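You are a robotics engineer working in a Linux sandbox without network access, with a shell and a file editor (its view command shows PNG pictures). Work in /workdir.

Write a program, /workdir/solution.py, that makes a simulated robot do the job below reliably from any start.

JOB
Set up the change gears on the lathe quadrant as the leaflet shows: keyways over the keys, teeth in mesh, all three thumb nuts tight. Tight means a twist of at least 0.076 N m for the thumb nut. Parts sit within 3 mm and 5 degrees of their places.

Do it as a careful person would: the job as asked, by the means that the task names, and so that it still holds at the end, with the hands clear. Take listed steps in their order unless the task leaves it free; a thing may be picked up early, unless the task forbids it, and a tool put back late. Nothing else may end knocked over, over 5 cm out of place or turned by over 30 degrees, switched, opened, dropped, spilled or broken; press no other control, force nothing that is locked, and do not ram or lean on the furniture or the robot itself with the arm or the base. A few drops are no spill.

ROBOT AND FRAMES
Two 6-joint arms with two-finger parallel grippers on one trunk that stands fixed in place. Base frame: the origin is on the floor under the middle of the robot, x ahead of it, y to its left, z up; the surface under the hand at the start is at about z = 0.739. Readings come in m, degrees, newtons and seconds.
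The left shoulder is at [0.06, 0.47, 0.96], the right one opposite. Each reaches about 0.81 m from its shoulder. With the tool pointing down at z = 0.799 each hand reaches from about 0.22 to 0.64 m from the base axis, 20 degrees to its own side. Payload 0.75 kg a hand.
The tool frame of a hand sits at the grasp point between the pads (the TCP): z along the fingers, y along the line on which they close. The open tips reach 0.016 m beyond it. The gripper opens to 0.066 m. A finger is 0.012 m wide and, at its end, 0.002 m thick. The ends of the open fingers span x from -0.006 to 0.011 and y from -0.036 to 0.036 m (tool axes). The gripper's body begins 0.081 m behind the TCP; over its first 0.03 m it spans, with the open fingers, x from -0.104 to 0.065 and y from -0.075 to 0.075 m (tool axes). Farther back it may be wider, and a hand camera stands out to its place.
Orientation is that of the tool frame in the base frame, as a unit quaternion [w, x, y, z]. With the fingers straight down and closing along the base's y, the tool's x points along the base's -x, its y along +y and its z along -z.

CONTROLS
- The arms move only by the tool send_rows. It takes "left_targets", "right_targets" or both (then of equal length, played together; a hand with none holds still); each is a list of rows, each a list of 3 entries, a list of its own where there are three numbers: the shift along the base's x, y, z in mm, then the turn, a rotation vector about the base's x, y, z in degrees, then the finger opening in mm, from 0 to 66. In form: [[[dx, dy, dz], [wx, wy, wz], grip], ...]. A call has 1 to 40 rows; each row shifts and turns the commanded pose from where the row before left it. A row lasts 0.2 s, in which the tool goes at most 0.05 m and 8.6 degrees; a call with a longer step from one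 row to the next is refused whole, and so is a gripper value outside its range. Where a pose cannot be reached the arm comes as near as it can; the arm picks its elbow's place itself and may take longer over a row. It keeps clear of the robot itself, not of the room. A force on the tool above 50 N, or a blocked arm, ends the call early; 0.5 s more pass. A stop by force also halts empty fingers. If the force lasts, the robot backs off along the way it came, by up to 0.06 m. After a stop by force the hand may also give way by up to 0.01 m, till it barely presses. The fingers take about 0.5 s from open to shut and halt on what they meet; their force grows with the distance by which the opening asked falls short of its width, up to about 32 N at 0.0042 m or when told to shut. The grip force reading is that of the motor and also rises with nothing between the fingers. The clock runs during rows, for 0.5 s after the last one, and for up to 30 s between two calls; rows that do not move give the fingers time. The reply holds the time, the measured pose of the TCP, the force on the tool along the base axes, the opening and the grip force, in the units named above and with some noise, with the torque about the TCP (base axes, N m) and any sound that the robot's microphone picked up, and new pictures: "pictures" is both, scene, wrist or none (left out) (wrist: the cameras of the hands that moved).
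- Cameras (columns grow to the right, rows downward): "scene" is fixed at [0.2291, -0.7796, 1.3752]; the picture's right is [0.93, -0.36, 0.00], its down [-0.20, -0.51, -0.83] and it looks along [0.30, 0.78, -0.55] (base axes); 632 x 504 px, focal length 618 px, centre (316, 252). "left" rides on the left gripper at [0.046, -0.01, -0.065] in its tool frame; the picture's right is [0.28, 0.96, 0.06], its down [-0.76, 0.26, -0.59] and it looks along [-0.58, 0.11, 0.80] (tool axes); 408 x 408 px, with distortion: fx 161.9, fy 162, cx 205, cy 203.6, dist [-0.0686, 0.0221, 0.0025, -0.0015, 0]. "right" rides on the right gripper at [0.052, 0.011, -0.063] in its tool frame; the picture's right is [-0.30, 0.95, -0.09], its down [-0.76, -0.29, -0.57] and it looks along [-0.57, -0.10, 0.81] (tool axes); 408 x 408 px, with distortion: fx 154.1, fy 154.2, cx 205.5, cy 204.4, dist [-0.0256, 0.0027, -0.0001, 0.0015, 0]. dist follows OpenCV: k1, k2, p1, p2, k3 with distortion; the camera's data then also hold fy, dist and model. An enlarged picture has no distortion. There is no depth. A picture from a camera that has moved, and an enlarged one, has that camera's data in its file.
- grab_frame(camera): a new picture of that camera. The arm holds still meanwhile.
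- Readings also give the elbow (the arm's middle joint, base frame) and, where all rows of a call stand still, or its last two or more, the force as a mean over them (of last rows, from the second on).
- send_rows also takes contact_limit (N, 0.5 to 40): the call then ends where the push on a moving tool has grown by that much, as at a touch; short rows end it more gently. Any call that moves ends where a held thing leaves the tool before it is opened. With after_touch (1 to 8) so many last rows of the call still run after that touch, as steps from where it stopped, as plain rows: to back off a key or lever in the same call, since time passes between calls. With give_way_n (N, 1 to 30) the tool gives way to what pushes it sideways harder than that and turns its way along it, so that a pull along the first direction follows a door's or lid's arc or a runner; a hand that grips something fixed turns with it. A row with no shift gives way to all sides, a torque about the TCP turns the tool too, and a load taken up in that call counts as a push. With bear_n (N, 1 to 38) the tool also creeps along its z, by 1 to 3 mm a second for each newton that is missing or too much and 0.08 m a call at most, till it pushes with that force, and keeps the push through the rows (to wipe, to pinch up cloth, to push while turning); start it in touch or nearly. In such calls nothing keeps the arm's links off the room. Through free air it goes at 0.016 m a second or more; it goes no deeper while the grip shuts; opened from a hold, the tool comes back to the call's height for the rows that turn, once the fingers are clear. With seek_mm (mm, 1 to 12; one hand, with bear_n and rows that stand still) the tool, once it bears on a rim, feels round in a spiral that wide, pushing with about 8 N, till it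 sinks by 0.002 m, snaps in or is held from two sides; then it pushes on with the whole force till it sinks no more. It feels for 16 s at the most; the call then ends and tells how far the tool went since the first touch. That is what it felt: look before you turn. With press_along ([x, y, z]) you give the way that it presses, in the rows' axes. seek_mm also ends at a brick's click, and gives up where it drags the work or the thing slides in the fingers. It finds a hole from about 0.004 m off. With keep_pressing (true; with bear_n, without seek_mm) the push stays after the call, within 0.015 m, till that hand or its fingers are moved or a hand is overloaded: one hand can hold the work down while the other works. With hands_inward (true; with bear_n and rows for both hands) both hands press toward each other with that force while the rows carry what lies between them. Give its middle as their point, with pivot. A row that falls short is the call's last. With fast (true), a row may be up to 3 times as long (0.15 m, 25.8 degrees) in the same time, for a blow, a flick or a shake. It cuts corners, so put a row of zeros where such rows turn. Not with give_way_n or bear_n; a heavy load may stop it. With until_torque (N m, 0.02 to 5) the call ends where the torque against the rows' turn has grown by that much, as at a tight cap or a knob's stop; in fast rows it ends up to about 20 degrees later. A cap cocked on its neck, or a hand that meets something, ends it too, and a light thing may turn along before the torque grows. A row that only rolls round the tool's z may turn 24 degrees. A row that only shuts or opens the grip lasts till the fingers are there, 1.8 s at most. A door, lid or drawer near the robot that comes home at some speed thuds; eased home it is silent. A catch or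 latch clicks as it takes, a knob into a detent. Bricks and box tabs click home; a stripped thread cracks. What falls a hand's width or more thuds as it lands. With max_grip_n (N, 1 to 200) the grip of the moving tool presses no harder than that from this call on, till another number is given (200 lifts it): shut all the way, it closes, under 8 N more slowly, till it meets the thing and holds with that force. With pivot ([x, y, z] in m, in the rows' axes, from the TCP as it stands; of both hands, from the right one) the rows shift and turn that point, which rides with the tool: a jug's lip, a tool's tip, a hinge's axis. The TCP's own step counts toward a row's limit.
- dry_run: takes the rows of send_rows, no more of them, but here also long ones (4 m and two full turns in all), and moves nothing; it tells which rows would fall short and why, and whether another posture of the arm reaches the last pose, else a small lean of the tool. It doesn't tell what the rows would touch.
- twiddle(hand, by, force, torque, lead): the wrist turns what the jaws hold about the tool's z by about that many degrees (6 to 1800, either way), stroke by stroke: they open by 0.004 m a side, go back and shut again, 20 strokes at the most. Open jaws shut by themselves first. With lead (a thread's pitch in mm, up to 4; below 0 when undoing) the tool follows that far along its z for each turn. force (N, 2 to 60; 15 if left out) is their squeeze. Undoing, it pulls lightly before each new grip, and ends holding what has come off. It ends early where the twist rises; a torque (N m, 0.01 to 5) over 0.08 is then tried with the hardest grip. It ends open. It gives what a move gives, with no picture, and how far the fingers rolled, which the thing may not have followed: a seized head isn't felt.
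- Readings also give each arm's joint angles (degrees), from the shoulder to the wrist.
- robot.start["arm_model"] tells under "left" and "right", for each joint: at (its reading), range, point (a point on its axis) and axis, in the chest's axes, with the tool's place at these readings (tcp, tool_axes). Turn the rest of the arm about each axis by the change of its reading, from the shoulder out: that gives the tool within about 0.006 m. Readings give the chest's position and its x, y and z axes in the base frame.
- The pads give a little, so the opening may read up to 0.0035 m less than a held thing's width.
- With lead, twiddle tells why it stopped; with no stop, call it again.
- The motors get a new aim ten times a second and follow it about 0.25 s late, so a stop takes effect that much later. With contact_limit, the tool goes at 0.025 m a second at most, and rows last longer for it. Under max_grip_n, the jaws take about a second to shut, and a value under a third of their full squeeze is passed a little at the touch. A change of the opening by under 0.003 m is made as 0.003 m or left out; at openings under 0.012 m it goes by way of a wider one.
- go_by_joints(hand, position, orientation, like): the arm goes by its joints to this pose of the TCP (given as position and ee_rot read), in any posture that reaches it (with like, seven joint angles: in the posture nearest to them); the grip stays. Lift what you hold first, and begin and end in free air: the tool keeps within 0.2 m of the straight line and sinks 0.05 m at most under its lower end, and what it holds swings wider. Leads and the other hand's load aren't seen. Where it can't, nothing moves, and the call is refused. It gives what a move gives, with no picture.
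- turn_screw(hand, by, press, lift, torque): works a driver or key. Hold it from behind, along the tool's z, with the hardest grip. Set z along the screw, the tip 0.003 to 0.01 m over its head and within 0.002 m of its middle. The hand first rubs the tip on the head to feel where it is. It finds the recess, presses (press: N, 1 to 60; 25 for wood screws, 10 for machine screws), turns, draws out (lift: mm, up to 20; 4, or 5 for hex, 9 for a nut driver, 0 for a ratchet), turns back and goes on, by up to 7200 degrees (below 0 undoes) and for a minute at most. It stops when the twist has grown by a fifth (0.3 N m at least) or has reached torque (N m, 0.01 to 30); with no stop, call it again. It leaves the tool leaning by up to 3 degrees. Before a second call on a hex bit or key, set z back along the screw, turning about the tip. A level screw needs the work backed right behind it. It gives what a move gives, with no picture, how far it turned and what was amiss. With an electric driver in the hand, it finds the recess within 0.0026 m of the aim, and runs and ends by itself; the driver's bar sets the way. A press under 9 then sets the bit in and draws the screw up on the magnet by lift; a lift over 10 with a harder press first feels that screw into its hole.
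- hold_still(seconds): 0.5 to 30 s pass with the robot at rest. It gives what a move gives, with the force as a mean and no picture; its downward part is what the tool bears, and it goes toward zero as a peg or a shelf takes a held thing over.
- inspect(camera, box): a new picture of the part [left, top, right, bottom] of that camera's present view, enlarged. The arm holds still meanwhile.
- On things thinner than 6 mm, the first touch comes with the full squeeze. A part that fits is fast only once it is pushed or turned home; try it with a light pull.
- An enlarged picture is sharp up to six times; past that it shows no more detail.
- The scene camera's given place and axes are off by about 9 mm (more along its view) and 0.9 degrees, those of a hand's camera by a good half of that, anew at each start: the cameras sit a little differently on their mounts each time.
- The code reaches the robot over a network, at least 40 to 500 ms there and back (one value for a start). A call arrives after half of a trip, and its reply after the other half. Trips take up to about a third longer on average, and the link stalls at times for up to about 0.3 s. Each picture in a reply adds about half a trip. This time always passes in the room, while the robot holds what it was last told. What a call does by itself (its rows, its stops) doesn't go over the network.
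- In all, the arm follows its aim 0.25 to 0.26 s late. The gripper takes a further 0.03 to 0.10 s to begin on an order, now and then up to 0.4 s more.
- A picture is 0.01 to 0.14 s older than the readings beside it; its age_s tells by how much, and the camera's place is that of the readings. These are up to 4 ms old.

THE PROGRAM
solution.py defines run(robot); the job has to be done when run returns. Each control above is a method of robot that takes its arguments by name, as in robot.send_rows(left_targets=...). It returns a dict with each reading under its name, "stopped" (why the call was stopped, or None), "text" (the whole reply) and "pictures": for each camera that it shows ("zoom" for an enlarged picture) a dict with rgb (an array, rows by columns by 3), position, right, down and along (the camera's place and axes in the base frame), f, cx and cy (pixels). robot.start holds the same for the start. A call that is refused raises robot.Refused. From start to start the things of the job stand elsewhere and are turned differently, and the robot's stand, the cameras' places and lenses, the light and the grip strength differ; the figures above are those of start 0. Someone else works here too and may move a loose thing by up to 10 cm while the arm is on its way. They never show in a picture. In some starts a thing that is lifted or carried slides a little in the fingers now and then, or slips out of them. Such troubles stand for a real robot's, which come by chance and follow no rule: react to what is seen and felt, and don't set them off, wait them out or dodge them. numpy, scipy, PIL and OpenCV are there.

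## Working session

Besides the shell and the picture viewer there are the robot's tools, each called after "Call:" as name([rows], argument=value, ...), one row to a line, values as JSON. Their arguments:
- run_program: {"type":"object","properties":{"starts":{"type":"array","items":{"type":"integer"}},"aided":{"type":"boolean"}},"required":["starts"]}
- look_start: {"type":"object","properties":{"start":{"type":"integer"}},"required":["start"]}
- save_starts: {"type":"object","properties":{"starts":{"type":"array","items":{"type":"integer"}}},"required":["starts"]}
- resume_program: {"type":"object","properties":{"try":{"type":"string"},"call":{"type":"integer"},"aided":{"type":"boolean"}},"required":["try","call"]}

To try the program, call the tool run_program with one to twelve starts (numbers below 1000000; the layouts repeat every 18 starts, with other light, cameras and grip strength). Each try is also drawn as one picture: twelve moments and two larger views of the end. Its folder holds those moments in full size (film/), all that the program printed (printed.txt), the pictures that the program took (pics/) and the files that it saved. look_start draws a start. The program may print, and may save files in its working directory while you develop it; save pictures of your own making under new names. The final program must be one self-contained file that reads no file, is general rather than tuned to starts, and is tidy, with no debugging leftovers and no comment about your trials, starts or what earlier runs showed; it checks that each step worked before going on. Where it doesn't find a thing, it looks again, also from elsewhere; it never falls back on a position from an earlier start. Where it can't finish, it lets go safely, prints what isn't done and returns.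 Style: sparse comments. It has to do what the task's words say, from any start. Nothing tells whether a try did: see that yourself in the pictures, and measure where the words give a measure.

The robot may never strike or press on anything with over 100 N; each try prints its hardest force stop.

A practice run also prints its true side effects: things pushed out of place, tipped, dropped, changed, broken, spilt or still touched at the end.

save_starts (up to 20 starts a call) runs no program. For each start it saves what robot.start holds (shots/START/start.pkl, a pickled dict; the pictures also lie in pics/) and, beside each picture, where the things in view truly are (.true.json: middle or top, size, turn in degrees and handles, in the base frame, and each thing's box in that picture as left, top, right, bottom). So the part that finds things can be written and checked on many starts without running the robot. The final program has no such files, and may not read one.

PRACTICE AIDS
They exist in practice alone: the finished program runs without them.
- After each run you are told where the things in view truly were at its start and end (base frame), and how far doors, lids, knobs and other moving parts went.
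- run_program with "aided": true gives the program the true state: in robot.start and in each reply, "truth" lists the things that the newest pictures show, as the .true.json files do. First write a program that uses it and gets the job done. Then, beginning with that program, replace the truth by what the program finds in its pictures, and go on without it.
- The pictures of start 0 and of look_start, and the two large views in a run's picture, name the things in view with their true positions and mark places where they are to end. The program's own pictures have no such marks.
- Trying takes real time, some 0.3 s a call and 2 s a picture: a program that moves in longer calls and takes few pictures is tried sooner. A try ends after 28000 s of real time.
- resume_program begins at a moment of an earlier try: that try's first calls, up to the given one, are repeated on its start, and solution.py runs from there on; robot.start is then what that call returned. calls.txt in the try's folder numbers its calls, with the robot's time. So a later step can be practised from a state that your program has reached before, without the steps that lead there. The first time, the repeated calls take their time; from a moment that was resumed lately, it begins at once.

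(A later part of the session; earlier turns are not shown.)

```bash
cd /workdir && cat src/f_bench.py
```

```text
from e_arm import *
#---


# ---------------------------------------------------------------- finding the things on the table

TABLE, BOARD, PEG = 739, 12, 20
STAND = (165, 845)  # front and top of the robot's stand
MATCH = 0.33
KIT = [BUSH] * 3 + GEARS + [SPACER] * 2 + [NUT] * 3
PATCHES = list(itertools.product((260, 440, 620), (-440, -220, 0, 220, 440)))
CELL = 4
CELLS = np.stack(np.meshgrid(np.arange(160, 760, CELL), np.arange(-640, 640, CELL), indexing="ij"), -1)


class Part(Frame):
    """`place` is "table", "hand", "stud" or, as long as it is not known, None."""
    blur = 0.005

    def __init__(self, belief, kind):
        super().__init__(belief)
        self.kind, self.points, self.place, self.key_known = kind, kind.points, None, False

    def outline(self, eye):
        return self.kind.outline(eye) if self.key_known or self.kind.teeth else self.kind.body(eye)

    @property
    def middle(self):
        return apply(self.pose, self.kind.height / 2 * Z)


class Quadrant(Frame):
    """The plate with all that has been fitted to it."""
    points = np.vstack([FOOTPRINT, FOOTPRINT + 22 * Z, STUD_RINGS[:, :3]])

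    def __init__(self, belief):
        super().__init__(belief, pose(TABLE * Z))
        self.fitted, self.found = [(BOSS, BOSS_AT)], False

    def seat(self, stud, z, turn=0.0):
        return self.pose @ pose(np.r_[STUDS[stud], z] * self.belief.scale) @ spin(turn)

    @property
    def solids(self):
        return np.vstack([STUD_SOLIDS] + [kind.solids + [x, y, 0, 0, z, z] for kind, (x, y, z) in self.fitted])

    def outline(self, eye):
        edges = [plate_outline(eye)] + [moved(pose(p), kind.body(eye - p)) for kind, p in self.fitted]
        return unhidden(np.vstack(edges), eye, self.solids)


def scan(camera, view, centre, radius, kind, tilt):
    """Likely poses of such a part in a square of the table, with their scores."""
    C, scale, found = camera.pose, camera.belief.scale, []
    n = int(22 * radius / norm(C[:3, 3] - centre)) + 1
    for cell in itertools.product((2 * np.arange(n) + 1 - n) * radius / n, repeat=2):
        P = apply(inv(C), centre + [*cell, 0])
        uv, pixels = view.uv(P), 1.45 * radius / n * view.f / max(P[2], 1)
        if P[2] < 50 or (uv < -pixels).any() or (uv > view.size + pixels).any():
            continue
        step = max(2, round((2.4 if kind.teeth else 1) * view.f / norm(C[:3, 3] - centre)))
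        reach = int(pixels / step) + 1
        for stance in kind.stances(tilt):
            p = centre + [*cell, 0] + stance[:3, 3] * scale
            T = pose(apply(inv(C), p) / scale, inv(C) @ stance)
            edges = kind.sketch(inv(T)[:3, 3])
            _, score, _, at = cv2.minMaxLoc(slide(view, T, edges[::1 + len(edges) // 160], reach, step))
            ray = C[:3, :3] @ view.rays(view.uv(T[:3, 3]) + (np.array(at) - reach) * step)
            found.append((score, pose(C[:3, 3] + ray * (p[2] - C[2, 3]) / ray[2], stance)))
    return sorted(found, key=lambda f: -f[0])


def sight_point(eye, p, z):
    """Where the line of sight through `p` is at that height."""
    return eye + (p - eye) * (z - eye[2]) / (p[2] - eye[2])


def distinct(points, distance):
    kept = []
    for p in points:
        if all(norm(p - other) > distance for other in kept):
            kept.append(p)
    return kept


def likeness(kind, fit):
    """Above MATCH where the fit shows such a part: a gear by its teeth, the rest by edges running every way."""
    view = fit.views[0]
    if kind.teeth:
        hits, shown = view.support(fit.T, kind.marks[len(kind.key):])
        return hits.sum() / max(shown.sum(), 40)
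    edges = kind.body(inv(fit.T)[:3, 3])
    hits, shown = view.support(fit.T, edges, max(0.25 * view.f / norm(fit.T[:3, 3]), 0.9))
    share = (view.project(fit.T, edges)[2] @ circle(1, 0)[:8, :2].T) ** 2
    return (hits @ share / np.maximum(shown @ share, 0.2 * len(edges))).min()


def keyed(kind, fit, most, margin=0.0):
    """The fitted pose, turned by up to `most` to where the picture best shows the key, and how clearly it does."""
    step, scored = 360 / (kind.teeth or 240), []
    for turn in step * np.arange(-round(most / step), round(most / step) + 1):
        T = fit.T @ spin(turn)
        edges = unhidden(kind.key, inv(T)[:3, 3], kind.solids)
        hits, shown = fit.views[0].support(T, edges) if len(edges) else (0, 0)
        scored.append((np.sum(hits - 0.3 * shown) + margin * (turn == 0) - 1e-4 * abs(turn), turn))
    best, turn = max(scored)
    rival = max(score for score, other in scored if abs(wrap(other - turn)) > 9)
    trace("keyed", kind.name, turn, best, rival)
    return fit.T @ spin(turn), best - rival


class Bench:
    """The robot's picture of the table."""

    def __init__(self, robot):
        self.belief = Belief()
        self.arms = [Arm(robot, side, self.belief) for side in ("left", "right")]
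        self.scene = Camera(robot, "scene", self.belief)
        self.quadrant = Quadrant(self.belief)
        self.parts = [Part(self.belief, kind) for kind in KIT]
        self.board_map = None

    @property
    def table(self):
        return self.quadrant.pose[2, 3] + FOOT

    @property
    def missing(self):
        return [part for part in self.parts if not part.place]

    def look(self, camera, thing, tries=12):
        """Measures the thing where it is expected. Gives the fit, or None if it is not there."""
        _, cov = self.belief.predict(camera, None, thing)
        margin = 3 + 3 * np.sqrt(min(cov[0, 0], cov[1, 1]))
        view = camera.snap(apply(thing.pose, thing.points * self.belief.scale), margin)
        if camera.arm and camera.arm.part:
            view.hide(view.uv(apply(camera.to_view(camera.arm.pose @ camera.arm.hold), camera.arm.part.points)))
        guess, cov = self.belief.predict(camera, view.q, thing)
        fit = locate([view], thing.outline, guess, 1.5 * cov + spread(guess, 1, 0.5, 0.5), tries)
        score = fit.score * min(fit.seen / 0.2, 0.9) if thing is self.quadrant else likeness(thing.kind, fit)
        trace("look", camera, thing, fit, score, guess)
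        if score < MATCH:
            return None
        self.belief.observe(camera, thing, fit)
        return fit

    def find_quadrant(self, camera, centre, radius):
        centre, found = np.r_[centre, TABLE], []
        view = camera.snap(around(centre, [radius + 30, radius + 30, 20]))
        for boss in distinct([T[:3, 3] for _, T in scan(camera, view, centre, radius, BOSS, 0)], 30)[:4]:
            for turn in range(0, 360, 4):
                T = camera.to_view(pose(boss) @ spin(turn) @ pose(-BOSS_AT * self.belief.scale))
                found.append((slide(view, T, self.quadrant.outline(inv(T)[:3, 3])[::3], 3, 4).max(), T))
        found.sort(key=lambda f: -f[0])
        fits = [locate([view], self.quadrant.outline, T, spread(T, 6, 2, 3, 0.05 * norm(T[:3, 3])), 40)
                for _, T in found[:4]]
        best = max(fits, key=lambda fit: fit.merit, default=None)
        if not best or best.score < 0.35:
            return False
        T = camera.to_base(best.T)
        self.quadrant.put(pose(sight_point(camera.pose[:3, 3], T[:3, 3], TABLE), spin(heading(T[:3, 0]))), 20, 9, 5)
        self.belief.observe(camera, self.quadrant, best)
        self.quadrant.found = bool(self.look(camera, self.quadrant))
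        return self.quadrant.found

    def snap_unknown(self, camera, points, margin=0.0):
        """A picture in which the parts that are already known are ignored."""
        view, Q = camera.snap(points, margin), camera.to_view(self.quadrant.pose)
        known = [(part.kind, camera.to_view(part.pose)) for part in self.parts if part.place == "table"]
        for kind, T in known + [(kind, Q @ pose(p)) for kind, p in self.quadrant.fitted]:
            if T[2, 3] > 50:
                view.hide(view.uv(apply(T, kind.points * 0.9)))
        return view

    def identify(self, camera, spot, kinds):
        """The kind of the part at this spot, if any, with its tilt and fit."""
        view, results = self.snap_unknown(camera, [spot + 8 * Z], 48), []
        for kind in kinds:
            for tilt in (0, 20) if kind.teeth else (0, 30, 60, 90, 180)[:5 - (kind is SPACER)]:
                for _, T in scan(camera, view, spot, 12, kind, tilt)[:1 + (tilt == 90)]:
                    T = camera.to_view(T)
                    cov = spread(T, 1.5, 10 if tilt % 180 else 1, 4, 12)
                    fit = locate([view], kind.outline if kind.teeth else kind.body, T, cov, 20, 2)
                    score = likeness(kind, fit)
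                    if score > MATCH + 0.07 * (kind not in GEARS):
                        results.append((score + (kind in GEARS) + 0.05 * (tilt == 0), kind, tilt, fit))
        trace("identify", camera, spot, *max(results, key=lambda r: r[0], default=(0,)))
        return max(results, key=lambda r: r[0], default=[None] * 4)[1:]

    def search(self, camera, patches, radius=110):
        """Looks in these squares of the table for the parts whose place is not known."""
        wanted, proposals, spots = [part.kind for part in self.missing], {}, []
        eye, level = camera.pose[:3, 3], self.table + BOARD
        for centre in (np.r_[patch, level] for patch in patches if wanted):
            view = self.snap_unknown(camera, around(centre, [radius + 25, radius + 25, 20]))
            for kind in dict.fromkeys(wanted):
                for tilt in (0, 80) if kind in (BUSH, NUT) else (0,):
                    proposals.setdefault((kind, tilt), []).extend(scan(camera, view, centre, radius, kind, tilt))
        for (kind, tilt), found in proposals.items():
            found = sorted((f for f in found if f[0] > 0.07 and f[1][0, 3] > CELLS[0, 0, 0]), key=lambda f: -f[0])
            places = distinct([np.r_[apply(T, kind.height / 2 * Z)[:2], level] for _, T in found[:150]], 20)
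            spots += [(i + tilt / 25, p) for i, p in enumerate(places[:len(wanted) + 5])]
        for spot in distinct([p for _, p in sorted(spots, key=lambda s: s[0])], 10):
            missing = {part.kind: part for part in self.missing}
            if not missing or self.taken(eye, spot + 8 * Z):
                continue
            kind, tilt, fit = self.identify(camera, spot, GEARS + [kind for kind in missing if not kind.teeth])
            if kind in missing and not self.taken(eye, apply(camera.to_base(fit.T), kind.height / 2 * Z)):
                T, part = camera.to_base(fit.T), missing[kind]
                rest = self.table + kind.stances(tilt)[0][2, 3] + (BOARD / 2 if kind in (BUSH, NUT) else PEG)
                part.put(pose(sight_point(eye, T[:3, 3], rest), T), 20, 8, 5, 5)
                self.belief.observe(camera, part, fit)
                part.place, part.key_known = "table", False

    def search_quadrant(self, camera, part):
        """Looks for a part that has fallen on the quadrant, where it may lie at any height and tilt."""
        kind, found, best = part.kind, [], (MATCH + 0.07, None)

        def snap(points, margin):
            view, Q = camera.snap(points, margin), camera.to_view(self.quadrant.pose)
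            view.hide_edges(Q, self.quadrant.outline(inv(Q)[:3, 3]), 0.6)
            return view

        tilts = (0, 25, 50) if kind.teeth else (0, 30, 60) if kind is SPACER else range(0, 181, 30)
        for stud in STUDS:
            centre = self.quadrant.seat(stud, 0)[:3, 3]
            view = snap([centre + 30 * Z], 80)
            for rise, tilt in itertools.product((0, PLATE, UPPER, SHOULDER + 3), tilts):
                found += scan(camera, view, centre + rise * Z, 50, kind, tilt)[:3]
        for _ in range(12):
            if found:
                T = max(found, key=lambda f: f[0])[1]
                found = [f for f in found if norm(offset(f[1], T)[:3]) > 10 or angle(f[1][:3, 2], T[:3, 2]) > 35]
                view, T = snap(apply(T, kind.points), 12), camera.to_view(T)
                fit = locate([view], kind.outline if kind.teeth else kind.body, T, spread(T, 2, 10, 4, 10), 80)
                trace("identify", camera, camera.to_base(T)[:3, 3], likeness(kind, fit), kind, fit.seen, fit)
                best = max(best, (likeness(kind, fit) * min(fit.seen / 0.7, 1), fit), key=lambda b: b[0])
        if best[1]:
            part.put(camera.to_base(best[1].T), 8, 8, 5, 5)
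            self.belief.observe(camera, part, best[1])
            part.place, part.key_known = "table", False

    def taken(self, eye, p):
        return any(norm(sight_point(eye, p, part.middle[2]) - part.middle) < 0.5 * part.kind.radius + 9
                   for part in self.parts if part.place == "table")

    def map_boards(self, view):
        """Maps the distance to the boards, which are told from the table by their warmer colour."""
        C = inv(self.scene.pose)
        table = np.median(view.sample(view.uv(apply(C @ self.quadrant.pose, FOOTPRINT * [1.15, 1.7, 1]))), axis=0)
        wood, free = np.ones(CELLS.shape[:2], np.uint8), np.ones(CELLS.shape[:2], np.uint8)
        for z in (self.table, self.table + BOARD):
            uv = view.uv(apply(C, np.dstack([CELLS, np.full(wood.shape, z)])))
            wood &= view.shows(uv) & ((view.sample(uv) - table) @ [0, 1, 0.5] > 0.3)
        wood = cv2.morphologyEx(wood, cv2.MORPH_OPEN, cv2.getStructuringElement(cv2.MORPH_ELLIPSE, (11, 11)))
        for contour in cv2.findContours(wood, cv2.RETR_EXTERNAL, cv2.CHAIN_APPROX_SIMPLE)[0]:
            cv2.fillConvexPoly(free, np.int32(cv2.boxPoints(cv2.minAreaRect(contour)).round()), 0)
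        outside, inside = (cv2.distanceTransform(mask, cv2.DIST_L2, 5) for mask in (free, 1 - free))
        self.board_map = CELL * (outside - inside)

    def board_gap(self, P):
        i = np.clip((P[..., :2] - CELLS[0, 0]) / CELL, 0, np.array(CELLS.shape[:2]) - 1).round().astype(int)
        return self.board_map[i[..., 0], i[..., 1]]

    def obstacles(self, but=np.zeros(2), Q=None):
        """Upright cylinders (x, y, radius, top) round all things except those at `but`, with the quadrant at `Q`."""
        scale, Q = self.belief.scale, self.quadrant.pose if Q is None else Q
        plate = np.c_[RIM[::6, :2] * 0.8, np.tile([0, 14, 0, PLATE], (len(RIM[::6]), 1))]
        rows = [[*apply(Q, scale * np.r_[x, y, 0])[:2], r * scale, Q[2, 3] + top * scale]
                for x, y, _, r, _, top in np.vstack([self.quadrant.solids, plate])]
        rows += [[*part.middle[:2], part.kind.radius * scale, apply(part.pose, part.points * scale)[:, 2].max()]
                 for part in self.parts if part.place == "table"]
        return np.array([row for row in rows if norm(row[:2] - but[:2]) > 4])

    def clearance(self, P, obstacles):
        """Room between these points and all else. A gap above a thing counts twice."""
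        x, y, radius, top = obstacles.T[:, :, None]
        things = np.maximum(np.hypot(P[:, 0] - x, P[:, 1] - y) - radius, 2 * (P[:, 2] - top))
        height = P[:, 2] - self.table
        boards = np.maximum(self.board_gap(P) - 2, 2 * (height - BOARD))
        stand = np.maximum(P[:, 0] - STAND[0], P[:, 2] - STAND[1]) / 2
        return min(things.min(), boards.min(), stand.min(), 2 * height.min())

    def measure(self, camera, kind, T, shift, tilt, turn, key=30):
        """Pose of a part that is about at `T`, from one picture alone; None if it is not there."""
        view = camera.snap(apply(T, kind.points * self.belief.scale), 3 + 2 * shift)
        guess = camera.to_view(T)
        fit = locate([view], kind.outline, guess, spread(guess, shift, tilt, turn, 1.6 * shift), int(30 + 10 * tilt))
        trace("measure", camera, kind, fit, likeness(kind, fit), guess)
        return camera.to_base(keyed(kind, fit, key, 3)[0]) if likeness(kind, fit) > MATCH else None

    def study(self, camera, part):
        """Measures a loose part closely. Tells whether it is clear which way its key points."""
        part.key_known = False
        part.loosen(2, 0.3, 3)
        fit = self.look(camera, part, 30)
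        if not fit:
            part.place = None
            raise Setback(f"the {part.kind.name} is not where it was")
        if part.kind in (BUSH, NUT):
            T = fit.T @ pose(part.kind.height * Z, rot(180 * X))
            flipped = locate(fit.views, part.outline, T, spread(T, 2, 3, 3, 4), 40)
            trace("flip", fit.merit, flipped.merit)
            if flipped.merit > fit.merit:
                fit = flipped
                part.put(camera.to_base(fit.T), 3, 3, 5, 3)
                self.belief.observe(camera, part, fit)
        key, clarity = keyed(part.kind, fit, 180)
        T = part.pose @ spin(heading((inv(part.pose) @ camera.to_base(key))[:3, 0]))
        part.loosen(0, 0, 1, level(T) if angle(T[:3, 2], Z) < 5 else T)
        part.key_known = True
        return part.kind is NUT or clarity > 3

    def see_fingers(self, arm):
        """Measures where the fingers are before the hand's camera. Tells whether they were seen well."""
        for gap in (30, 66):
            arm.grip(gap, gap)
            edges = finger_outline(arm.opening)
            view = arm.camera.snap(apply(arm.pose, edges[:, :3]), 12)
            view.hidden[:] = 0
            guess, cov = self.belief.predict(arm.camera, view.q, arm)
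            cov += spread(guess, 1, 0.3, 0.3)
            starts = [guess] + [pose(p, guess) for p in around(guess[:3, 3], 1.4 * np.sqrt(cov.diagonal()[:3]))]
            fit = max((locate([view], lambda eye: edges, T, cov, 20) for T in starts), key=lambda f: f.merit)
            trace("look", arm.camera, arm, fit, fit.score, guess)
            if fit.score < 0.62:
                return False
            self.belief.observe(arm.camera, arm, fit)
        return True
```

```bash
cd /workdir && cat src/g_hands.py
```

```text
from f_bench import *
#---


# ---------------------------------------------------------------- taking and moving things

CRUISE = 105  # height of the tool over the table on its way
HOVER = 6  # height at which the quadrant is carried
LEANS = range(-35, 46, 5)


def grasp(kind, T, scale, turn, lean):
    """The tool's pose for taking the part at `T`, with the fingers leaning toward the heading `turn`."""
    if angle(T[:3, 2], Z) < 12:
        z, depth = kind.grip_z * scale + 4.5 * abs(np.sin(np.radians(lean))), 0
    else:
        z, depth = kind.height / 2 * scale + 1.3, 4 * norm(T[:2, 2])
    pad = np.array([0 if kind is NUT and not depth and not lean else 2.5, 0, 16.2 - depth])
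    return pose(apply(T, z * Z), rot(turn * Z) @ rot(-lean * Y) @ DOWN) @ pose(-pad)


def putting(arm, kind, seat, hold):
    """The tool's pose that has the held part on the seat. A nut may face any way."""
    T = seat @ inv(hold)
    turn = heading(seat[:3, 3] - arm.chain.shoulder) + 120 - heading(T[:3, 1])
    return seat @ spin(turn) @ inv(hold) if kind is NUT else T


def setting(hold):
    """How awkward it is to set down a part that is held like this, and the tool's lean for it."""
    upright = heading(-hold[[2, 0], 2])
    leans = wrap(upright + np.array([0, 90, -90]))
    return min(zip(abs(leans - leans.clip(-35, 40)) + [0, 50, 50], leans.clip(-35, 40)))


class Hands(Bench):
    """Both arms. As a rule one works while the other rests."""

    def __init__(self, robot):
        super().__init__(robot)
        self.resting, self.setbacks = set(), 0

    @property
    def working(self):
        return min(self.arms, key=lambda arm: arm in self.resting)

    def nearest_arm(self, p):
        return min(self.arms, key=lambda arm: norm(p[:2] - arm.chain.shoulder[:2]))

    def rise(self, arm):
        lack = self.table + CRUISE - arm.pose[2, 3]
        if lack > 6:
            arm.line(raised(arm.pose, lack))
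        arm.renew_command()

    def rest(self, arm):
        if arm not in self.resting:
            self.rise(arm)
            arm.swing(arm.aim(np.array([260, 420 * arm.sign, 960])))
            self.resting.add(arm)

    def travel(self, arm, T, alone=True):
        if alone:
            self.rest(self.arms[arm is self.arms[0]])
        self.resting.discard(arm)
        self.rise(arm)
        lack = self.table + CRUISE - T[2, 3]
        arm.swing(raised(T, max(lack, 0)))
        if lack > 3:
            arm.line(T)

    def clear_view(self):
        for arm in self.arms:
            self.rise(arm)
            arm.line(raised(arm.pose, max(990 - arm.pose[2, 3], 0)), 20)
            arm.swing(arm.aim(np.array([110, 190 * arm.sign, 1000])))
        self.resting.clear()

    def peer(self, p, distance, arm=None, sway=0):
        arm = arm or self.nearest_arm(p)
        self.travel(arm, arm.facing(p, distance, 0, 3 * sway, sway))
        if arm.gap < 66:
            arm.grip(66)
        return arm.camera

    def locate_quadrant(self):
        self.clear_view()
        if not any(self.find_quadrant(self.scene, (x, 0), 230) for x in (500, 330)) and not any(
                self.find_quadrant(self.peer(np.r_[p, TABLE], 260), p, 130)
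                for p in itertools.product((520, 330), (-90, 90))):
            raise Failure("the quadrant cannot be found")

    def watch_quadrant(self, arm, shift=1.0, turn=0.7):
        self.quadrant.loosen(shift, 0.1, turn)
        if not self.look(arm.camera, self.quadrant, int(10 + 8 * turn)):
            self.quadrant.loosen(20, 0.1, 10)
            if not self.look(arm.camera, self.quadrant, 150):
                self.quadrant.found = False
                raise Setback("the quadrant is not where it was")

    def calibrate(self, arm, postures):
        """Looks at the quadrant in several postures, which tells where the hand truly is."""
        seen = 0
        for posture in postures:
            self.travel(arm, arm.facing(self.quadrant.seat("B", PLATE)[:3, 3], *posture))
            seen += bool(self.look(arm.camera, self.quadrant, 80))
        if seen <= len(postures) / 2:
            self.quadrant.found = False
            raise Setback(f"the {arm.side} camera does not show the quadrant")

    def locate_parts(self):
        """Looks for each lost part round where it was, then over the whole table from two sides."""
        middle = self.quadrant.seat("B", UPPER)[:3, 3]
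        for part in self.missing:
            p = np.r_[part.middle[:2], self.table]
            if not part.place and part.middle[2] > TABLE / 2:
                self.search(self.peer(p, 190), around(p, 62)[::2, :2], 62)
            for arm in sorted(self.arms, key=lambda arm: arm in self.resting):
                if not part.place and norm(p - middle) < 200:
                    camera = self.peer(middle, 130, arm)
                    self.watch_quadrant(arm, 2.5, 2)
                    self.search_quadrant(camera, part)
        if self.missing:
            self.clear_view()
            self.search(self.scene, PATCHES)
        for p in sorted(PATCHES, key=lambda p: min(
                (norm(part.middle[:2] - p) for part in self.parts
                 if part.place == "table" and part.kind in [lost.kind for lost in self.missing]), default=0)):
            if self.missing:
                p = np.r_[p, self.table]
                self.search(self.peer(p, 190), around(p, 56)[::2, :2], 56)

    def strain(self, arm, T, opening, obstacles):
        """How ill a pose of the tool suits the arm and the room there is."""
        stretch = arm.chain.stretch(T)
        if stretch > 0.98:
            return np.inf
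        roll = wrap(heading(T[:3, 1]) - 90 - heading(T[:3, 3] - arm.chain.shoulder))
        tight = max(5.5 - self.clearance(apply(T, hand_points(opening)), obstacles), 0)
        straight = max(28 - arm.chain.bend(T), 0)
        return (roll / 75) ** 2 + 300 * max(stretch - 0.92, 0.48 - stretch, 0) + 2 * tight ** 2 + straight ** 2 / 8

    def ranked(self, options):
        """The options by their cost, shuffled more with each setback in a row so that a try is not just repeated."""
        luck = np.random.default_rng(self.setbacks)
        return sorted(options, key=lambda option: option[0] + 4 * self.setbacks * luck.random())

    def opening_for(self, kind):
        return min(kind.width * self.belief.scale + 10, 66)

    def suits(self, arm, kind, T, obstacles):
        """How ill the tool's pose suits putting a part on its stud."""
        lean = angle(T[:3, 2], -Z)
        return np.inf if lean > 8 else lean + self.strain(arm, T, kind.width * self.belief.scale + 6, obstacles)

    def plan_grasp(self, arm, part, seat=None):
        """The best grasp, as the tool's pose in the part's frame; if it can be, one that also suits the seat."""
        T, options, here = part.pose, [], self.obstacles(part.middle)
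        there = None if seat is None else self.obstacles(seat[:3, 3])
        tipped = 12 <= angle(T[:3, 2], Z) <= 168
        for turn in heading(T[:3, 2]) + np.array([0, 180]) if tipped else range(0, 360, 10):
            if part.kind is BUSH and not tipped and abs(wrap(turn - heading(T[:3, 0]), 180)) > 35:
                continue
            for lean in LEANS:
                G = grasp(part.kind, T, self.belief.scale, turn, lean)
                cost = 0.3 * abs(lean) + self.strain(arm, G, self.opening_for(part.kind), here)
                options.append((cost + 30 + setting(inv(G) @ T)[0], [G]))
                if seat is not None and cost < np.inf and not tipped:
                    end = putting(arm, part.kind, seat, inv(G) @ T)
                    options.append((cost + self.suits(arm, part.kind, end, there), [G, end]))
        for cost, poses in self.ranked(options):
            if cost < 400 and all(map(arm.reaches, poses)):
                trace("plan", part.kind.name, arm.side, cost, [(round(angle(G[:3, 2], -Z)), round(arm.chain.stretch(G), 2), round(arm.joints_for(G)[5])) for G in poses])
                return inv(T) @ poses[0]
        raise Setback(f"the {part.kind.name} is out of reach")

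    def lower(self, arm, at, z, end):
        """Lowers the tool through the poses `at(z)`, and gives the height that it got to."""
        while True:
            z = max(z - 3.5, end)
            arm.line(at(z), learn=0)
            lag = arm.pose[2, 3] - at(z)[2, 3]
            trace("lower", z, offset(arm.pose, at(z)).round(1))
            if lag > 3.2 or z == end:
                return z + lag

    def close_in(self, arm, where, depth, look):
        """Brings the open fingers down round a thing, `depth` below its top."""
        look()
        arm.settle(raised(where(), depth + 4), 0.8)
        look()
        T = where()
        for dz in (1, -2):
            arm.line(raised(T, dz), 3, learn=0)
            if arm.pose[2, 3] < T[2, 3] + 4.5:
                break
        else:
            raise Setback("the fingers met something")
        arm.settle(T, 0.6, 4)
        trace("close_in", offset(arm.pose, T).round(1))

    def pick(self, part, seat=None):
        arm, kind, scale = self.nearest_arm(part.middle), part.kind, self.belief.scale
        for sway in (0, 15, -15):
            if self.study(self.peer(part.middle, 85, arm, sway), part):
                break
        grip, depth = self.plan_grasp(arm, part, seat), kind.height - kind.grip_z
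        if angle(part.pose[:3, 2], Z) >= 12:
            depth = kind.radius + 8
        self.travel(arm, raised(part.pose @ grip, depth + 25))
        arm.grip(self.opening_for(kind))

        def look():
            part.loosen(0.7, 0.2, 0.5)
            if not self.look(arm.camera, part):
                raise Setback(f"the {kind.name} has moved")

        self.close_in(arm, lambda: part.pose @ grip, depth, look)
        if not arm.clasp(kind.width * scale):
            raise Setback(f"the fingers missed the {kind.name}")
        arm.part, arm.hold, part.place = part, inv(arm.pose) @ part.pose, "hand"
        trace("clasp", arm.opening, kind.width * scale)
        arm.line(raised(arm.pose, 15), 2.5, learn=0)
        self.rise(arm)
        self.watch_hold(arm)
        return arm

    def watch_hold(self, arm):
        """Measures the held part, which may have slid or swung between the fingertips."""
        tips = pose(FINGER_TIP.mean(0) * [1, 0, 0.8])
        for swing, *doubt in [(0, 1.5, 2, 3)] + [(a, 3, 7, 8) for a in (0, 20, -20, 40, -40)]:
            guess = arm.pose @ tips @ pose(R=rot(swing * Y)) @ inv(tips) @ arm.hold
            T = self.measure(arm.camera, arm.part.kind, guess, *doubt, 180) if arm.opening > 6 else None
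            if T is not None:
                trace("hold", offset(inv(arm.pose) @ T, arm.hold).round(1))
                arm.hold = inv(arm.pose) @ T
                return
        raise Setback(f"the {arm.part.kind.name} is not seen between the fingers")

    def free_spot(self, arm, kind, way):
        cells = CELLS[::3, ::3].reshape(-1, 2)
        things = np.vstack([self.obstacles()[:, :3]] + [apply(T, FOOTPRINT) * [1, 1, 0] for T in way])
        room = np.minimum((norm(cells[:, None] - things[:, :2], axis=2) - things[:, 2]).min(1), self.board_gap(cells))
        reach = norm(cells - arm.chain.shoulder[:2], axis=1)
        lack = np.maximum([kind.radius + 55 - room, 240 - cells[:, 0], 300 - reach, reach - 540], 0).sum(0)
        return cells[(10 * lack + norm(cells - [290, 270 * arm.sign], axis=1)).argmin()]

    def set_aside(self, arm, way=()):
        """Sets the held part down on the table, upright if the grip allows."""
        part, scale, options = arm.part, self.belief.scale, []
        spot, obstacles = self.free_spot(arm, part.kind, way), self.obstacles()
        for turn in range(0, 360, 20):
            T = spin(turn) @ pose(R=rot(-setting(arm.hold)[1] * Y) @ DOWN)
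            P = apply(T @ arm.hold, part.kind.points * scale)
            lowest = min(P[:, 2].min(), apply(T, hand_points(arm.opening))[:, 2].min() - 1.5)
            T[:3, 3] = np.r_[spot - P[:, :2].mean(0), self.table - lowest]
            options.append((not arm.reaches(T), self.strain(arm, T, arm.opening + 6, obstacles), T))
        T = min(options, key=lambda o: o[:2])[2]
        self.travel(arm, raised(T, 12))
        arm.settle(raised(T, 6), 1.5, 3)
        self.lower(arm, lambda z: raised(T, z), 6, -2)
        self.let_go(arm, "table")
        self.rise(arm)

    def let_go(self, arm, place):
        part, T = arm.part, arm.pose @ arm.hold
        arm.release()
        if angle(T[:3, 2], Z) < 40:
            part.put(level(T), 3, 2, 5)
        else:
            part.put(T, 3, 2, 5, 10)
        arm.part, part.place = None, place

    def way_to(self, goals):
        """Poses of the quadrant up to one of the goals, as clear of the boards as can be."""
        start, options = self.quadrant.pose, []
        for (i, goal), bulge in itertools.product(enumerate(goals), range(-45, 46, 15)):
            d = offset(goal, start) * [1, 1, 0, 0, 0, 1]
            way = [nudge(start, d * k + np.r_[bulge * np.sin(np.pi * k) * Y, 0, 0, 0])
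                   for k in np.linspace(0, 1, int(norm(d[:3]) / 35) + 2)[1:]]
            gaps = np.array([self.board_gap(apply(T, FOOTPRINT * self.belief.scale)).min() for T in way])
            options.append((np.sum(np.maximum(25 - gaps, 0) ** 2) + 2 * abs(bulge) + 100 * i, way))
        return min(options, key=lambda o: o[0])[1]

    def clear_way(self, way):
        hulls = [ConvexHull(apply(T, FOOTPRINT * self.belief.scale)[:, :2]).equations for T in way]
        for part in self.parts:
            if part.place == "table" and min((hull @ np.r_[part.middle[:2], 1]).max() for hull in hulls) < (
                    part.kind.radius + 25) and self.board_gap(part.middle) > -part.kind.radius:
                self.set_aside(self.pick(part), way)

    def plan_hold(self, arm, way, kind, place):
        """The grip on the quadrant that serves for most of the way, and for how many of its poses."""
        scale, start, opening, options = self.belief.scale, self.quadrant.pose, self.opening_for(kind), []
        stages = [(Q, self.obstacles(apply(Q, place * scale), Q)) for Q in [start] + way]
        for turn, lean, aside in itertools.product(range(-20, 121, 10), range(0, 51, 5),
                                                   (-21.3, 21.3) if kind is WALL else (0,)):
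            G = grasp(kind, start @ pose(place * scale), scale, -arm.sign * turn, lean) @ pose(aside * scale * Y)
            grip = inv(start) @ G
            if aside * grip[0, 1] < -2:
                continue
            trespass = max((arm.sign * (start[1, 3] - apply(G, hand_points(opening))[:, 1])).max() + 10, 0)
            costs = [self.strain(arm, Q @ grip, opening, obstacles) for Q, obstacles in stages]
            lasts = next((i for i, cost in enumerate(costs[1:]) if cost > max(costs[0], 25)), len(way))
            cost = costs[0] + 12 * (len(way) - lasts) + 0.3 * lean + 0.15 * abs(turn - 80) + trespass ** 2 / 20
            options.append((cost, lasts, grip))
        for cost, lasts, grip in self.ranked(options):
            if cost < 500 and lasts and arm.reaches(start @ grip):
                trace("hold on", arm.side, cost, lasts, len(way), angle(grip[:3, 2], -Z), heading((start @ grip)[:3, 2]), arm.chain.stretch(start @ grip))
                return grip, lasts
        raise Failure("the quadrant is out of reach")

    def span(self):
        a, b = (apply(arm.pose, FINGER_TIP.mean(0)) for arm in self.arms)
        return pose(a * [1, 1, 0], spin(heading(b - a)))

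    def carry_quadrant(self, way, handle, z):
        """Carries the quadrant with one hand on stud A or what is on it, and the other on the wall of the boss."""
        first, second = sorted(self.arms, key=lambda arm: arm.sign * self.quadrant.pose[1, 0])
        holds, grips = {first: (handle, np.r_[STUDS["A"], z]), second: (WALL, BOSS_AT)}, {}
        for arm, hold in holds.items():
            grips[arm], lasts = self.plan_hold(arm, way, *hold)
            way = way[:lasts]
        for arm, (kind, _) in holds.items():
            self.travel(arm, raised(self.quadrant.pose @ grips[arm], 50), alone=arm is first)
            arm.grip(self.opening_for(kind))
            self.close_in(arm, lambda: self.quadrant.pose @ grips[arm], 22 if arm is first else 9,
                          lambda: self.watch_quadrant(arm, 1.5, 1.5))
            if not arm.clasp(kind.width * self.belief.scale):
                raise Setback(f"the fingers missed the {kind.name}")
            grips[arm] = inv(self.quadrant.pose) @ arm.pose
        carried, start = inv(self.span()) @ self.quadrant.pose, self.quadrant.pose
        try:
            for goal in [raised(Q, HOVER) for Q in [start] + way] + way[-1:]:
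                follow({arm: arm.path(goal @ grip, 7) for arm, grip in grips.items()})
                trace("carry", *[(offset(arm.pose, goal @ grips[arm])[:3].round(), RB.last[arm.side + "_force"], arm.opening.round(1)) for arm in grips], [(t['foot_top_z'], t['tilt']) for t in RB.last.get('truth', []) if 'quad' in t['name']])
                if any(arm.short or norm(offset(arm.pose, goal @ grips[arm])[:3]) > 18 for arm in grips):
                    follow({arm: arm.path(self.span() @ carried @ grip, 3) for arm, grip in grips.items()}, learn=0)
                    break
        finally:
            self.quadrant.loosen(4, 0, 3, self.span() @ carried)
        for action in (Arm.release, self.rise):
            for arm in grips:
                action(arm)
        self.watch_quadrant(first, 3, 2)

    def move_quadrant(self, goals, handle, z):
        for _ in range(5):
            if any(abs(offset(self.quadrant.pose, goal) / [10, 10, 99, 99, 99, 6]).max() < 1 for goal in goals):
                return
            way = self.way_to(goals)
            self.clear_way(way)
            self.carry_quadrant(way, handle, z)
        raise Setback("the quadrant does not come along")
```

```bash
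cd /workdir && cat src/h_job.py src/i_run.py
```

```text
from g_hands import *
#---


# ---------------------------------------------------------------- the job

LEAFLET = [(BUSH, "A", PLATE), (BUSH, "B", PLATE), (BUSH, "C", PLATE),
           (IRON, "B", LOWER), (STEEL, "A", LOWER), (SPACER, "C", LOWER),
           (BRASS, "B", UPPER), (FIBRE, "C", UPPER), (SPACER, "A", UPPER),
           (NUT, "A", SHOULDER), (NUT, "B", SHOULDER), (NUT, "C", SHOULDER)]
KEY_TURNS = {"A": -0.8, "B": 0.0, "C": -3.0}
TIGHT_FITS = GEARS + [SPACER]
MATES = {STEEL: IRON, FIBRE: BRASS}
PITCH, STROKE = 1.25, 290
TIGHT = 0.076  # N m


class Job(Hands):

    def __init__(self, robot):
        super().__init__(robot)
        self.refused, self.keys, self.home = robot.Refused, dict(KEY_TURNS), None

    def persist(self, step, *args, tries=12):
        """Repeats a step until it works, putting things in order after each setback."""
        trouble = None
        for self.setbacks in range(tries):
            try:
                if trouble:
                    self.let_all_go()
                if not self.quadrant.found:
                    self.locate_quadrant()
                return step(*args)
            except (Setback, self.refused) as setback:
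                trouble = setback
                trace("SETBACK", setback)
        raise Failure(trouble)

    def let_all_go(self):
        for arm in self.arms:
            if arm.part and arm.opening < 6:
                self.let_go(arm, None)
            elif arm.part:
                self.set_aside(arm)
            elif arm.gap < arm.opening:
                arm.release()

    def stand_clear(self):
        for action in [self.let_all_go] + [lambda arm=arm: self.rest(arm) for arm in self.arms]:
            try:
                action()
            except (Setback, self.refused) as setback:
                print(f"The hands may not be clear: {setback}.")

    def survey(self):
        for arm in self.arms:
            if not any(self.see_fingers(self.peer(self.quadrant.pose[:3, 3] + dx * X, 170, arm).arm)
                       for dx in (-120, -190, -50, 20)):
                raise Failure(f"the {arm.side} camera does not show the fingers")
            self.persist(self.calibrate, arm, [(170, 20, 0, 0), (120, 10, 45, 0), (150, 35, -45, 15),
                                               (110, 10, 0, -15), (200, 10, -20, 0)], tries=3)
        self.clear_view()
        self.map_boards(self.scene.snap(around([450, 0, TABLE], [300, 640, 0])))
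        self.search(self.scene, PATCHES)
        self.home = self.quadrant.pose

    def draw_near(self):
        """Brings the quadrant to where both hands can work on it from straight above."""
        self.locate_parts()
        middle = apply(self.home, np.r_[np.add(STUDS["A"], STUDS["C"]) / 2, 0])
        dx = max(285 - middle[0], STAND[0] + 35 - apply(self.home, FOOTPRINT * self.belief.scale)[:, 0].min())
        self.move_quadrant([pose([dx, y - middle[1], 0]) @ self.home for y in (0, 15, -15)], STUD, PLATE)

    def get_bearings(self):
        for arm in self.arms[::-1]:
            self.rise(arm)
            arm.grip(66)
            self.calibrate(arm, [(90, 0, roll, 0) for roll in (-140, -70, 0, 70, 140)])

    def meshing(self, kind, stud, near):
        """The turn of the gear, next to `near`, at which its teeth fall between those of its mate."""
        if kind not in MATES:
            return near
        line = heading(np.subtract(STUDS[stud], STUDS["B"]))
        turn = line + 180 + (MATES[kind].teeth * (line - self.keys["B"]) - 180) / kind.teeth
        return near + wrap(turn - near, 360 / kind.teeth)

    def coax(self, arm, T, twist):
        """Stirs a part that has caught at `T`. Gives how far that let it sink."""
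        lead = np.zeros(6)
        for stir in (0.7, 1.0, 1.3):
            arm.bear(nudge(T, lead), 4, stir, twist)
            error = offset(arm.pose, T)
            trace("coax", stir, error.round(1))
            if error[2] < -1.2:
                return -error[2]
            lead[:2] -= 0.6 * error[:2]
        return 0

    def press(self, arm, at, z, bottom, most):
        """Pushes down through the poses `at(z)`, no harder than it takes. Gives the height that it got to."""
        force, lead = 5, np.zeros(6)
        for _ in range(30):
            arm.bear(nudge(at(z - 1), lead), force)
            error = offset(arm.pose, at(z))
            if arm.stopped:
                return z
            z += error[2] / self.belief.scale
            trace("press", force, z, error.round(1), tshow(arm))
            if z < bottom - 2.5 or (force == most and error[2] > -0.5):
                break
            force = min(force + 5 * (error[2] > -3), most)
            lead[:2] = np.clip(lead - 0.4 * error, -3, 3)[:2]
        arm.bear(at(z), 2)
        return z

    def thread(self, arm, stud, bottom):
        """Lowers the held part over its stud. Where it stays caught, lifts it, looks and aims anew."""
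        kind, turn = arm.part.kind, self.keys[stud]
        if bottom == UPPER:
            turn += 0.8 * (self.meshing(kind, stud, turn) - turn)

        def at(z):
            return putting(arm, kind, self.quadrant.seat(stud, z, turn), arm.hold)

        z = TIP + 12
        self.travel(arm, at(z))
        for attempt in range(8):
            self.watch_hold(arm)
            self.watch_quadrant(arm)
            if angle(at(z)[:3, 2], -Z) > 10:
                raise Setback(f"the {kind.name} has swung between the fingers")
            if z > TIP + 5:
                arm.settle(at(TIP + 5), 1.3, 3)
            z = min(z, (SHOULDER if kind in TIGHT_FITS else TIP) + 3.3)
            sunk = arm.settle(at(z), 0.6, 6) < 1.8
            while sunk:
                z = self.lower(arm, at, z, bottom - 3)
                trace("thread", kind.name, stud, attempt, z, bottom, tshow(arm))
                if z < bottom + 1.3:
                    return
                sunk = self.coax(arm, at(z), min(attempt, 4))
                z -= sunk
                if kind in TIGHT_FITS and z < SHOULDER + 1:
                    z, sunk = self.press(arm, at, z, SHOULDER, 12), False
                    if z < SHOULDER - 2 and self.engaged(arm):
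                        turn = self.meshing(kind, stud, KEY_TURNS[stud]) if bottom == LOWER else turn
                        self.lower(arm, at, z, bottom - 3)
                        return
            z = max(z, SHOULDER if kind in TIGHT_FITS else 0) + 5
            arm.line(at(z), learn=0)
        raise Setback(f"the {kind.name} does not go over stud {stud}")

    def engaged(self, arm):
        """Tells whether the held part has gone onto the bush, rather than tipped between the fingers."""
        self.watch_hold(arm)
        T = inv(self.quadrant.pose) @ arm.pose @ arm.hold
        trace("engaged", T[2, 3] / self.belief.scale, angle(T[:3, 2], Z))
        return T[2, 3] / self.belief.scale < SHOULDER - 1 and angle(T[:3, 2], Z) < 5

    def examine(self, kind, stud, z):
        """Pose of the part that is about that high on the stud, seen from the stud's foot; None if it is not there."""
        camera = self.peer(self.quadrant.seat(stud, z + kind.height)[:3, 3], 70, self.working)
        self.watch_quadrant(camera.arm, 2.5, 2)
        for doubt in ((1.5, 2, 3), (4, 5, 5)):
            guess = self.quadrant.seat(stud, z, self.keys[stud])
            T = self.measure(camera, kind.on_stud(z), guess, *doubt)
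            if T is not None and norm(offset(T, guess)[:2]) < 2.5:
                T = inv(self.quadrant.seat(stud, 0)) @ T
                self.keys[stud] = heading(T[:3, 0])
                trace("EXAMINE", kind.name, stud, (offset(T, np.eye(4)) / [1, 1, self.belief.scale, 1, 1, 1]).round(1), tshow(camera.arm))
                return pose(T[:3, 3] / self.belief.scale, T)
        return None

    def nearest_part(self, kind, stud):
        self.locate_parts()
        loose = [part for part in self.parts if part.kind is kind and part.place == "table"]
        if not loose:
            raise Failure(f"no {kind.name} can be found")
        return min(loose, key=lambda part: norm(part.middle - self.quadrant.seat(stud, UPPER)[:3, 3]))

    def fetch(self, part, stud, bottom):
        """Puts the part on its stud, or, where the grip does not suit that, on the table for a better one."""
        kind, seat = part.kind, self.quadrant.seat(stud, bottom, self.keys[stud])
        arm = self.pick(part, seat)
        T = putting(arm, kind, seat, arm.hold)
        if self.suits(arm, kind, T, self.obstacles(seat[:3, 3])) > 60 or not arm.reaches(T, 0.4):
            return self.set_aside(arm)
        self.thread(arm, stud, TIP if kind is NUT else bottom)
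        if kind is NUT:
            arm.roll(120, PITCH)
        self.let_go(arm, "table")

    def push_home(self, kind, stud, T, bottom):
        """Presses a tight part down its bush with the fingertips, nearer to its high side. Gives its new pose."""
        arm, aside, start = self.working, np.clip(np.degrees(T[2, 0]) * 3, -4, 4), max(T[2, 3], UPPER) + 4

        def at(z):
            seat = self.quadrant.seat(stud, z + kind.height, self.keys[stud]) @ pose(aside * (T[2, 3] < bottom + 4) * X)
            inward = seat[:3, 0] @ (seat[:3, 3] - arm.chain.shoulder) < 0
            return seat @ spin(180 * inward) @ pose(R=DOWN) @ pose(-FINGER_TIP.mean(0) * [1, 0, 1])

        self.travel(arm, at(TIP + 15))
        self.watch_quadrant(arm)
        arm.grip(*[(20.2 if kind is SPACER else 22) * self.belief.scale] * 3)
        arm.settle(at(start), 0.6, 5)
        z = self.lower(arm, at, start, bottom - 3)
        if z > bottom + 8:
            self.keys[stud] = self.meshing(kind, stud, self.keys[stud])
        z = self.press(arm, at, z, bottom, 42)
        return self.quadrant.seat(stud, max(z, bottom), self.keys[stud])

    def mount(self, kind, stud, bottom):
        """Looks how far the part has got and does what is left, until it is seen on its seat."""
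        pushes = 0
        for _ in range(12):
            part = self.nearest_part(kind, stud)
            if kind in MATES:
                self.examine(MATES[kind], "B", bottom)
            x, y, z = apply(inv(self.quadrant.seat(stud, 0)), part.pose[:3, 3]) / self.belief.scale
            T = self.examine(kind, stud, max(z, bottom)) if np.hypot(x, y) < 15 and (part.key_known or kind is not BUSH) else None
            if T is None or T[2, 3] > {BUSH: PLATE + 2, NUT: TIP + 2}.get(kind, SHOULDER):
                if kind in TIGHT_FITS and T is None:
                    self.examine(BUSH_TOP, stud, PLATE)
                self.fetch(part, stud, bottom)
            elif kind in TIGHT_FITS and max(T[2, 3] - bottom - 0.5, angle(T[:3, 2], Z)) > 1 + 0.3 * min(pushes, 4):
                part.put(self.push_home(kind, stud, T, bottom), 3, 2, 5)
                pushes += 1
            else:
                if kind is NUT:
                    self.tighten(part, stud, T[2, 3])
                part.place = "stud"
                return self.quadrant.fitted.append((kind, np.r_[STUDS[stud], bottom]))
        raise Setback(f"the {kind.name} does not go home on stud {stud}")

    def pull(self, arm, idle):
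        """Turns the nut on in small steps. Tells whether it took clearly more twist than a tight one must."""
        twists = [0]
        for _ in range(6):
            arm.roll(3)
            twists.append(arm.twist - idle)
            trace("pull", idle, twists[-1], arm.opening, tshow(arm))
            if twists[-1] > 3 * TIGHT or min(twists[-2:]) > 1.5 * TIGHT:
                return True
        return False

    def tighten(self, nut, stud, z):
        """Runs the nut down stroke by stroke, until on its seat it has proved tight in two grips."""
        arm, scale, proofs, idle = self.nearest_arm(nut.middle), self.belief.scale, 0, [0.12]

        def where():
            seat = self.quadrant.seat(stud, z)
            return grasp(NUT, seat, scale, heading(seat[:3, 3] - arm.chain.shoulder) + STROKE / 2, 0)

        def look():
            nonlocal z
            self.watch_quadrant(arm, 1.5, 2)
            T = self.measure(arm.camera, NUT.on_stud(z), self.quadrant.seat(stud, z), 1, 0.5, 1)
            if T is None:
                raise Setback(f"the nut is not seen on stud {stud}")
            nut.put(T, 3, 2, 5)
            z = (T[2, 3] - self.quadrant.pose[2, 3]) / scale

        self.travel(arm, raised(where(), 30))
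        arm.grip(self.opening_for(NUT))
        self.close_in(arm, where, 9, look)
        for _ in range(18):
            arm.settle(where(), 0.45)
            if not arm.clasp(NUT.width * scale):
                raise Setback(f"the fingers missed the nut on stud {stud}")
            if not proofs:
                arm.roll(STROKE, PITCH, until_torque=0.06)
                idle += [] if arm.stopped else [arm.twist]
                trace("rolled", stud, z, arm.q[5], arm.twist, arm.opening, bool(arm.stopped), tshow(arm))
            if proofs or (arm.stopped and z < SHOULDER + 2.6):
                proofs = proofs + 1 if self.pull(arm, np.median(idle)) else 0
            arm.grip(self.opening_for(NUT))
            if proofs == 2:
                return self.rise(arm)
            arm.roll(wrap(heading(arm.pose[:3, 1]) - heading(where()[:3, 1]) + 160) - 160, step=22)
            look()
        raise Setback(f"the nut on stud {stud} does not get tight")

    def put_back(self):
        self.move_quadrant([self.home], SPACER, UPPER + 2)

    def steps(self):
        return ([(self.survey,), (self.draw_near,), (self.get_bearings,)] + [(self.mount, *item) for item in LEAFLET]
                + [(self.put_back,)])
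from h_job import *
#---


def run(robot):
    job = Job(robot)
    try:
        for step in job.steps():
            job.persist(*step)
    except Failure as failure:
        left = [f"{kind.name} on stud {stud}" for kind, stud, _ in LEAFLET[len(job.quadrant.fitted) - 1:]]
        print(f"Stopped: {failure}. Not done: {', '.join(left) or 'putting the quadrant back'}.")
    job.stand_clear()
```

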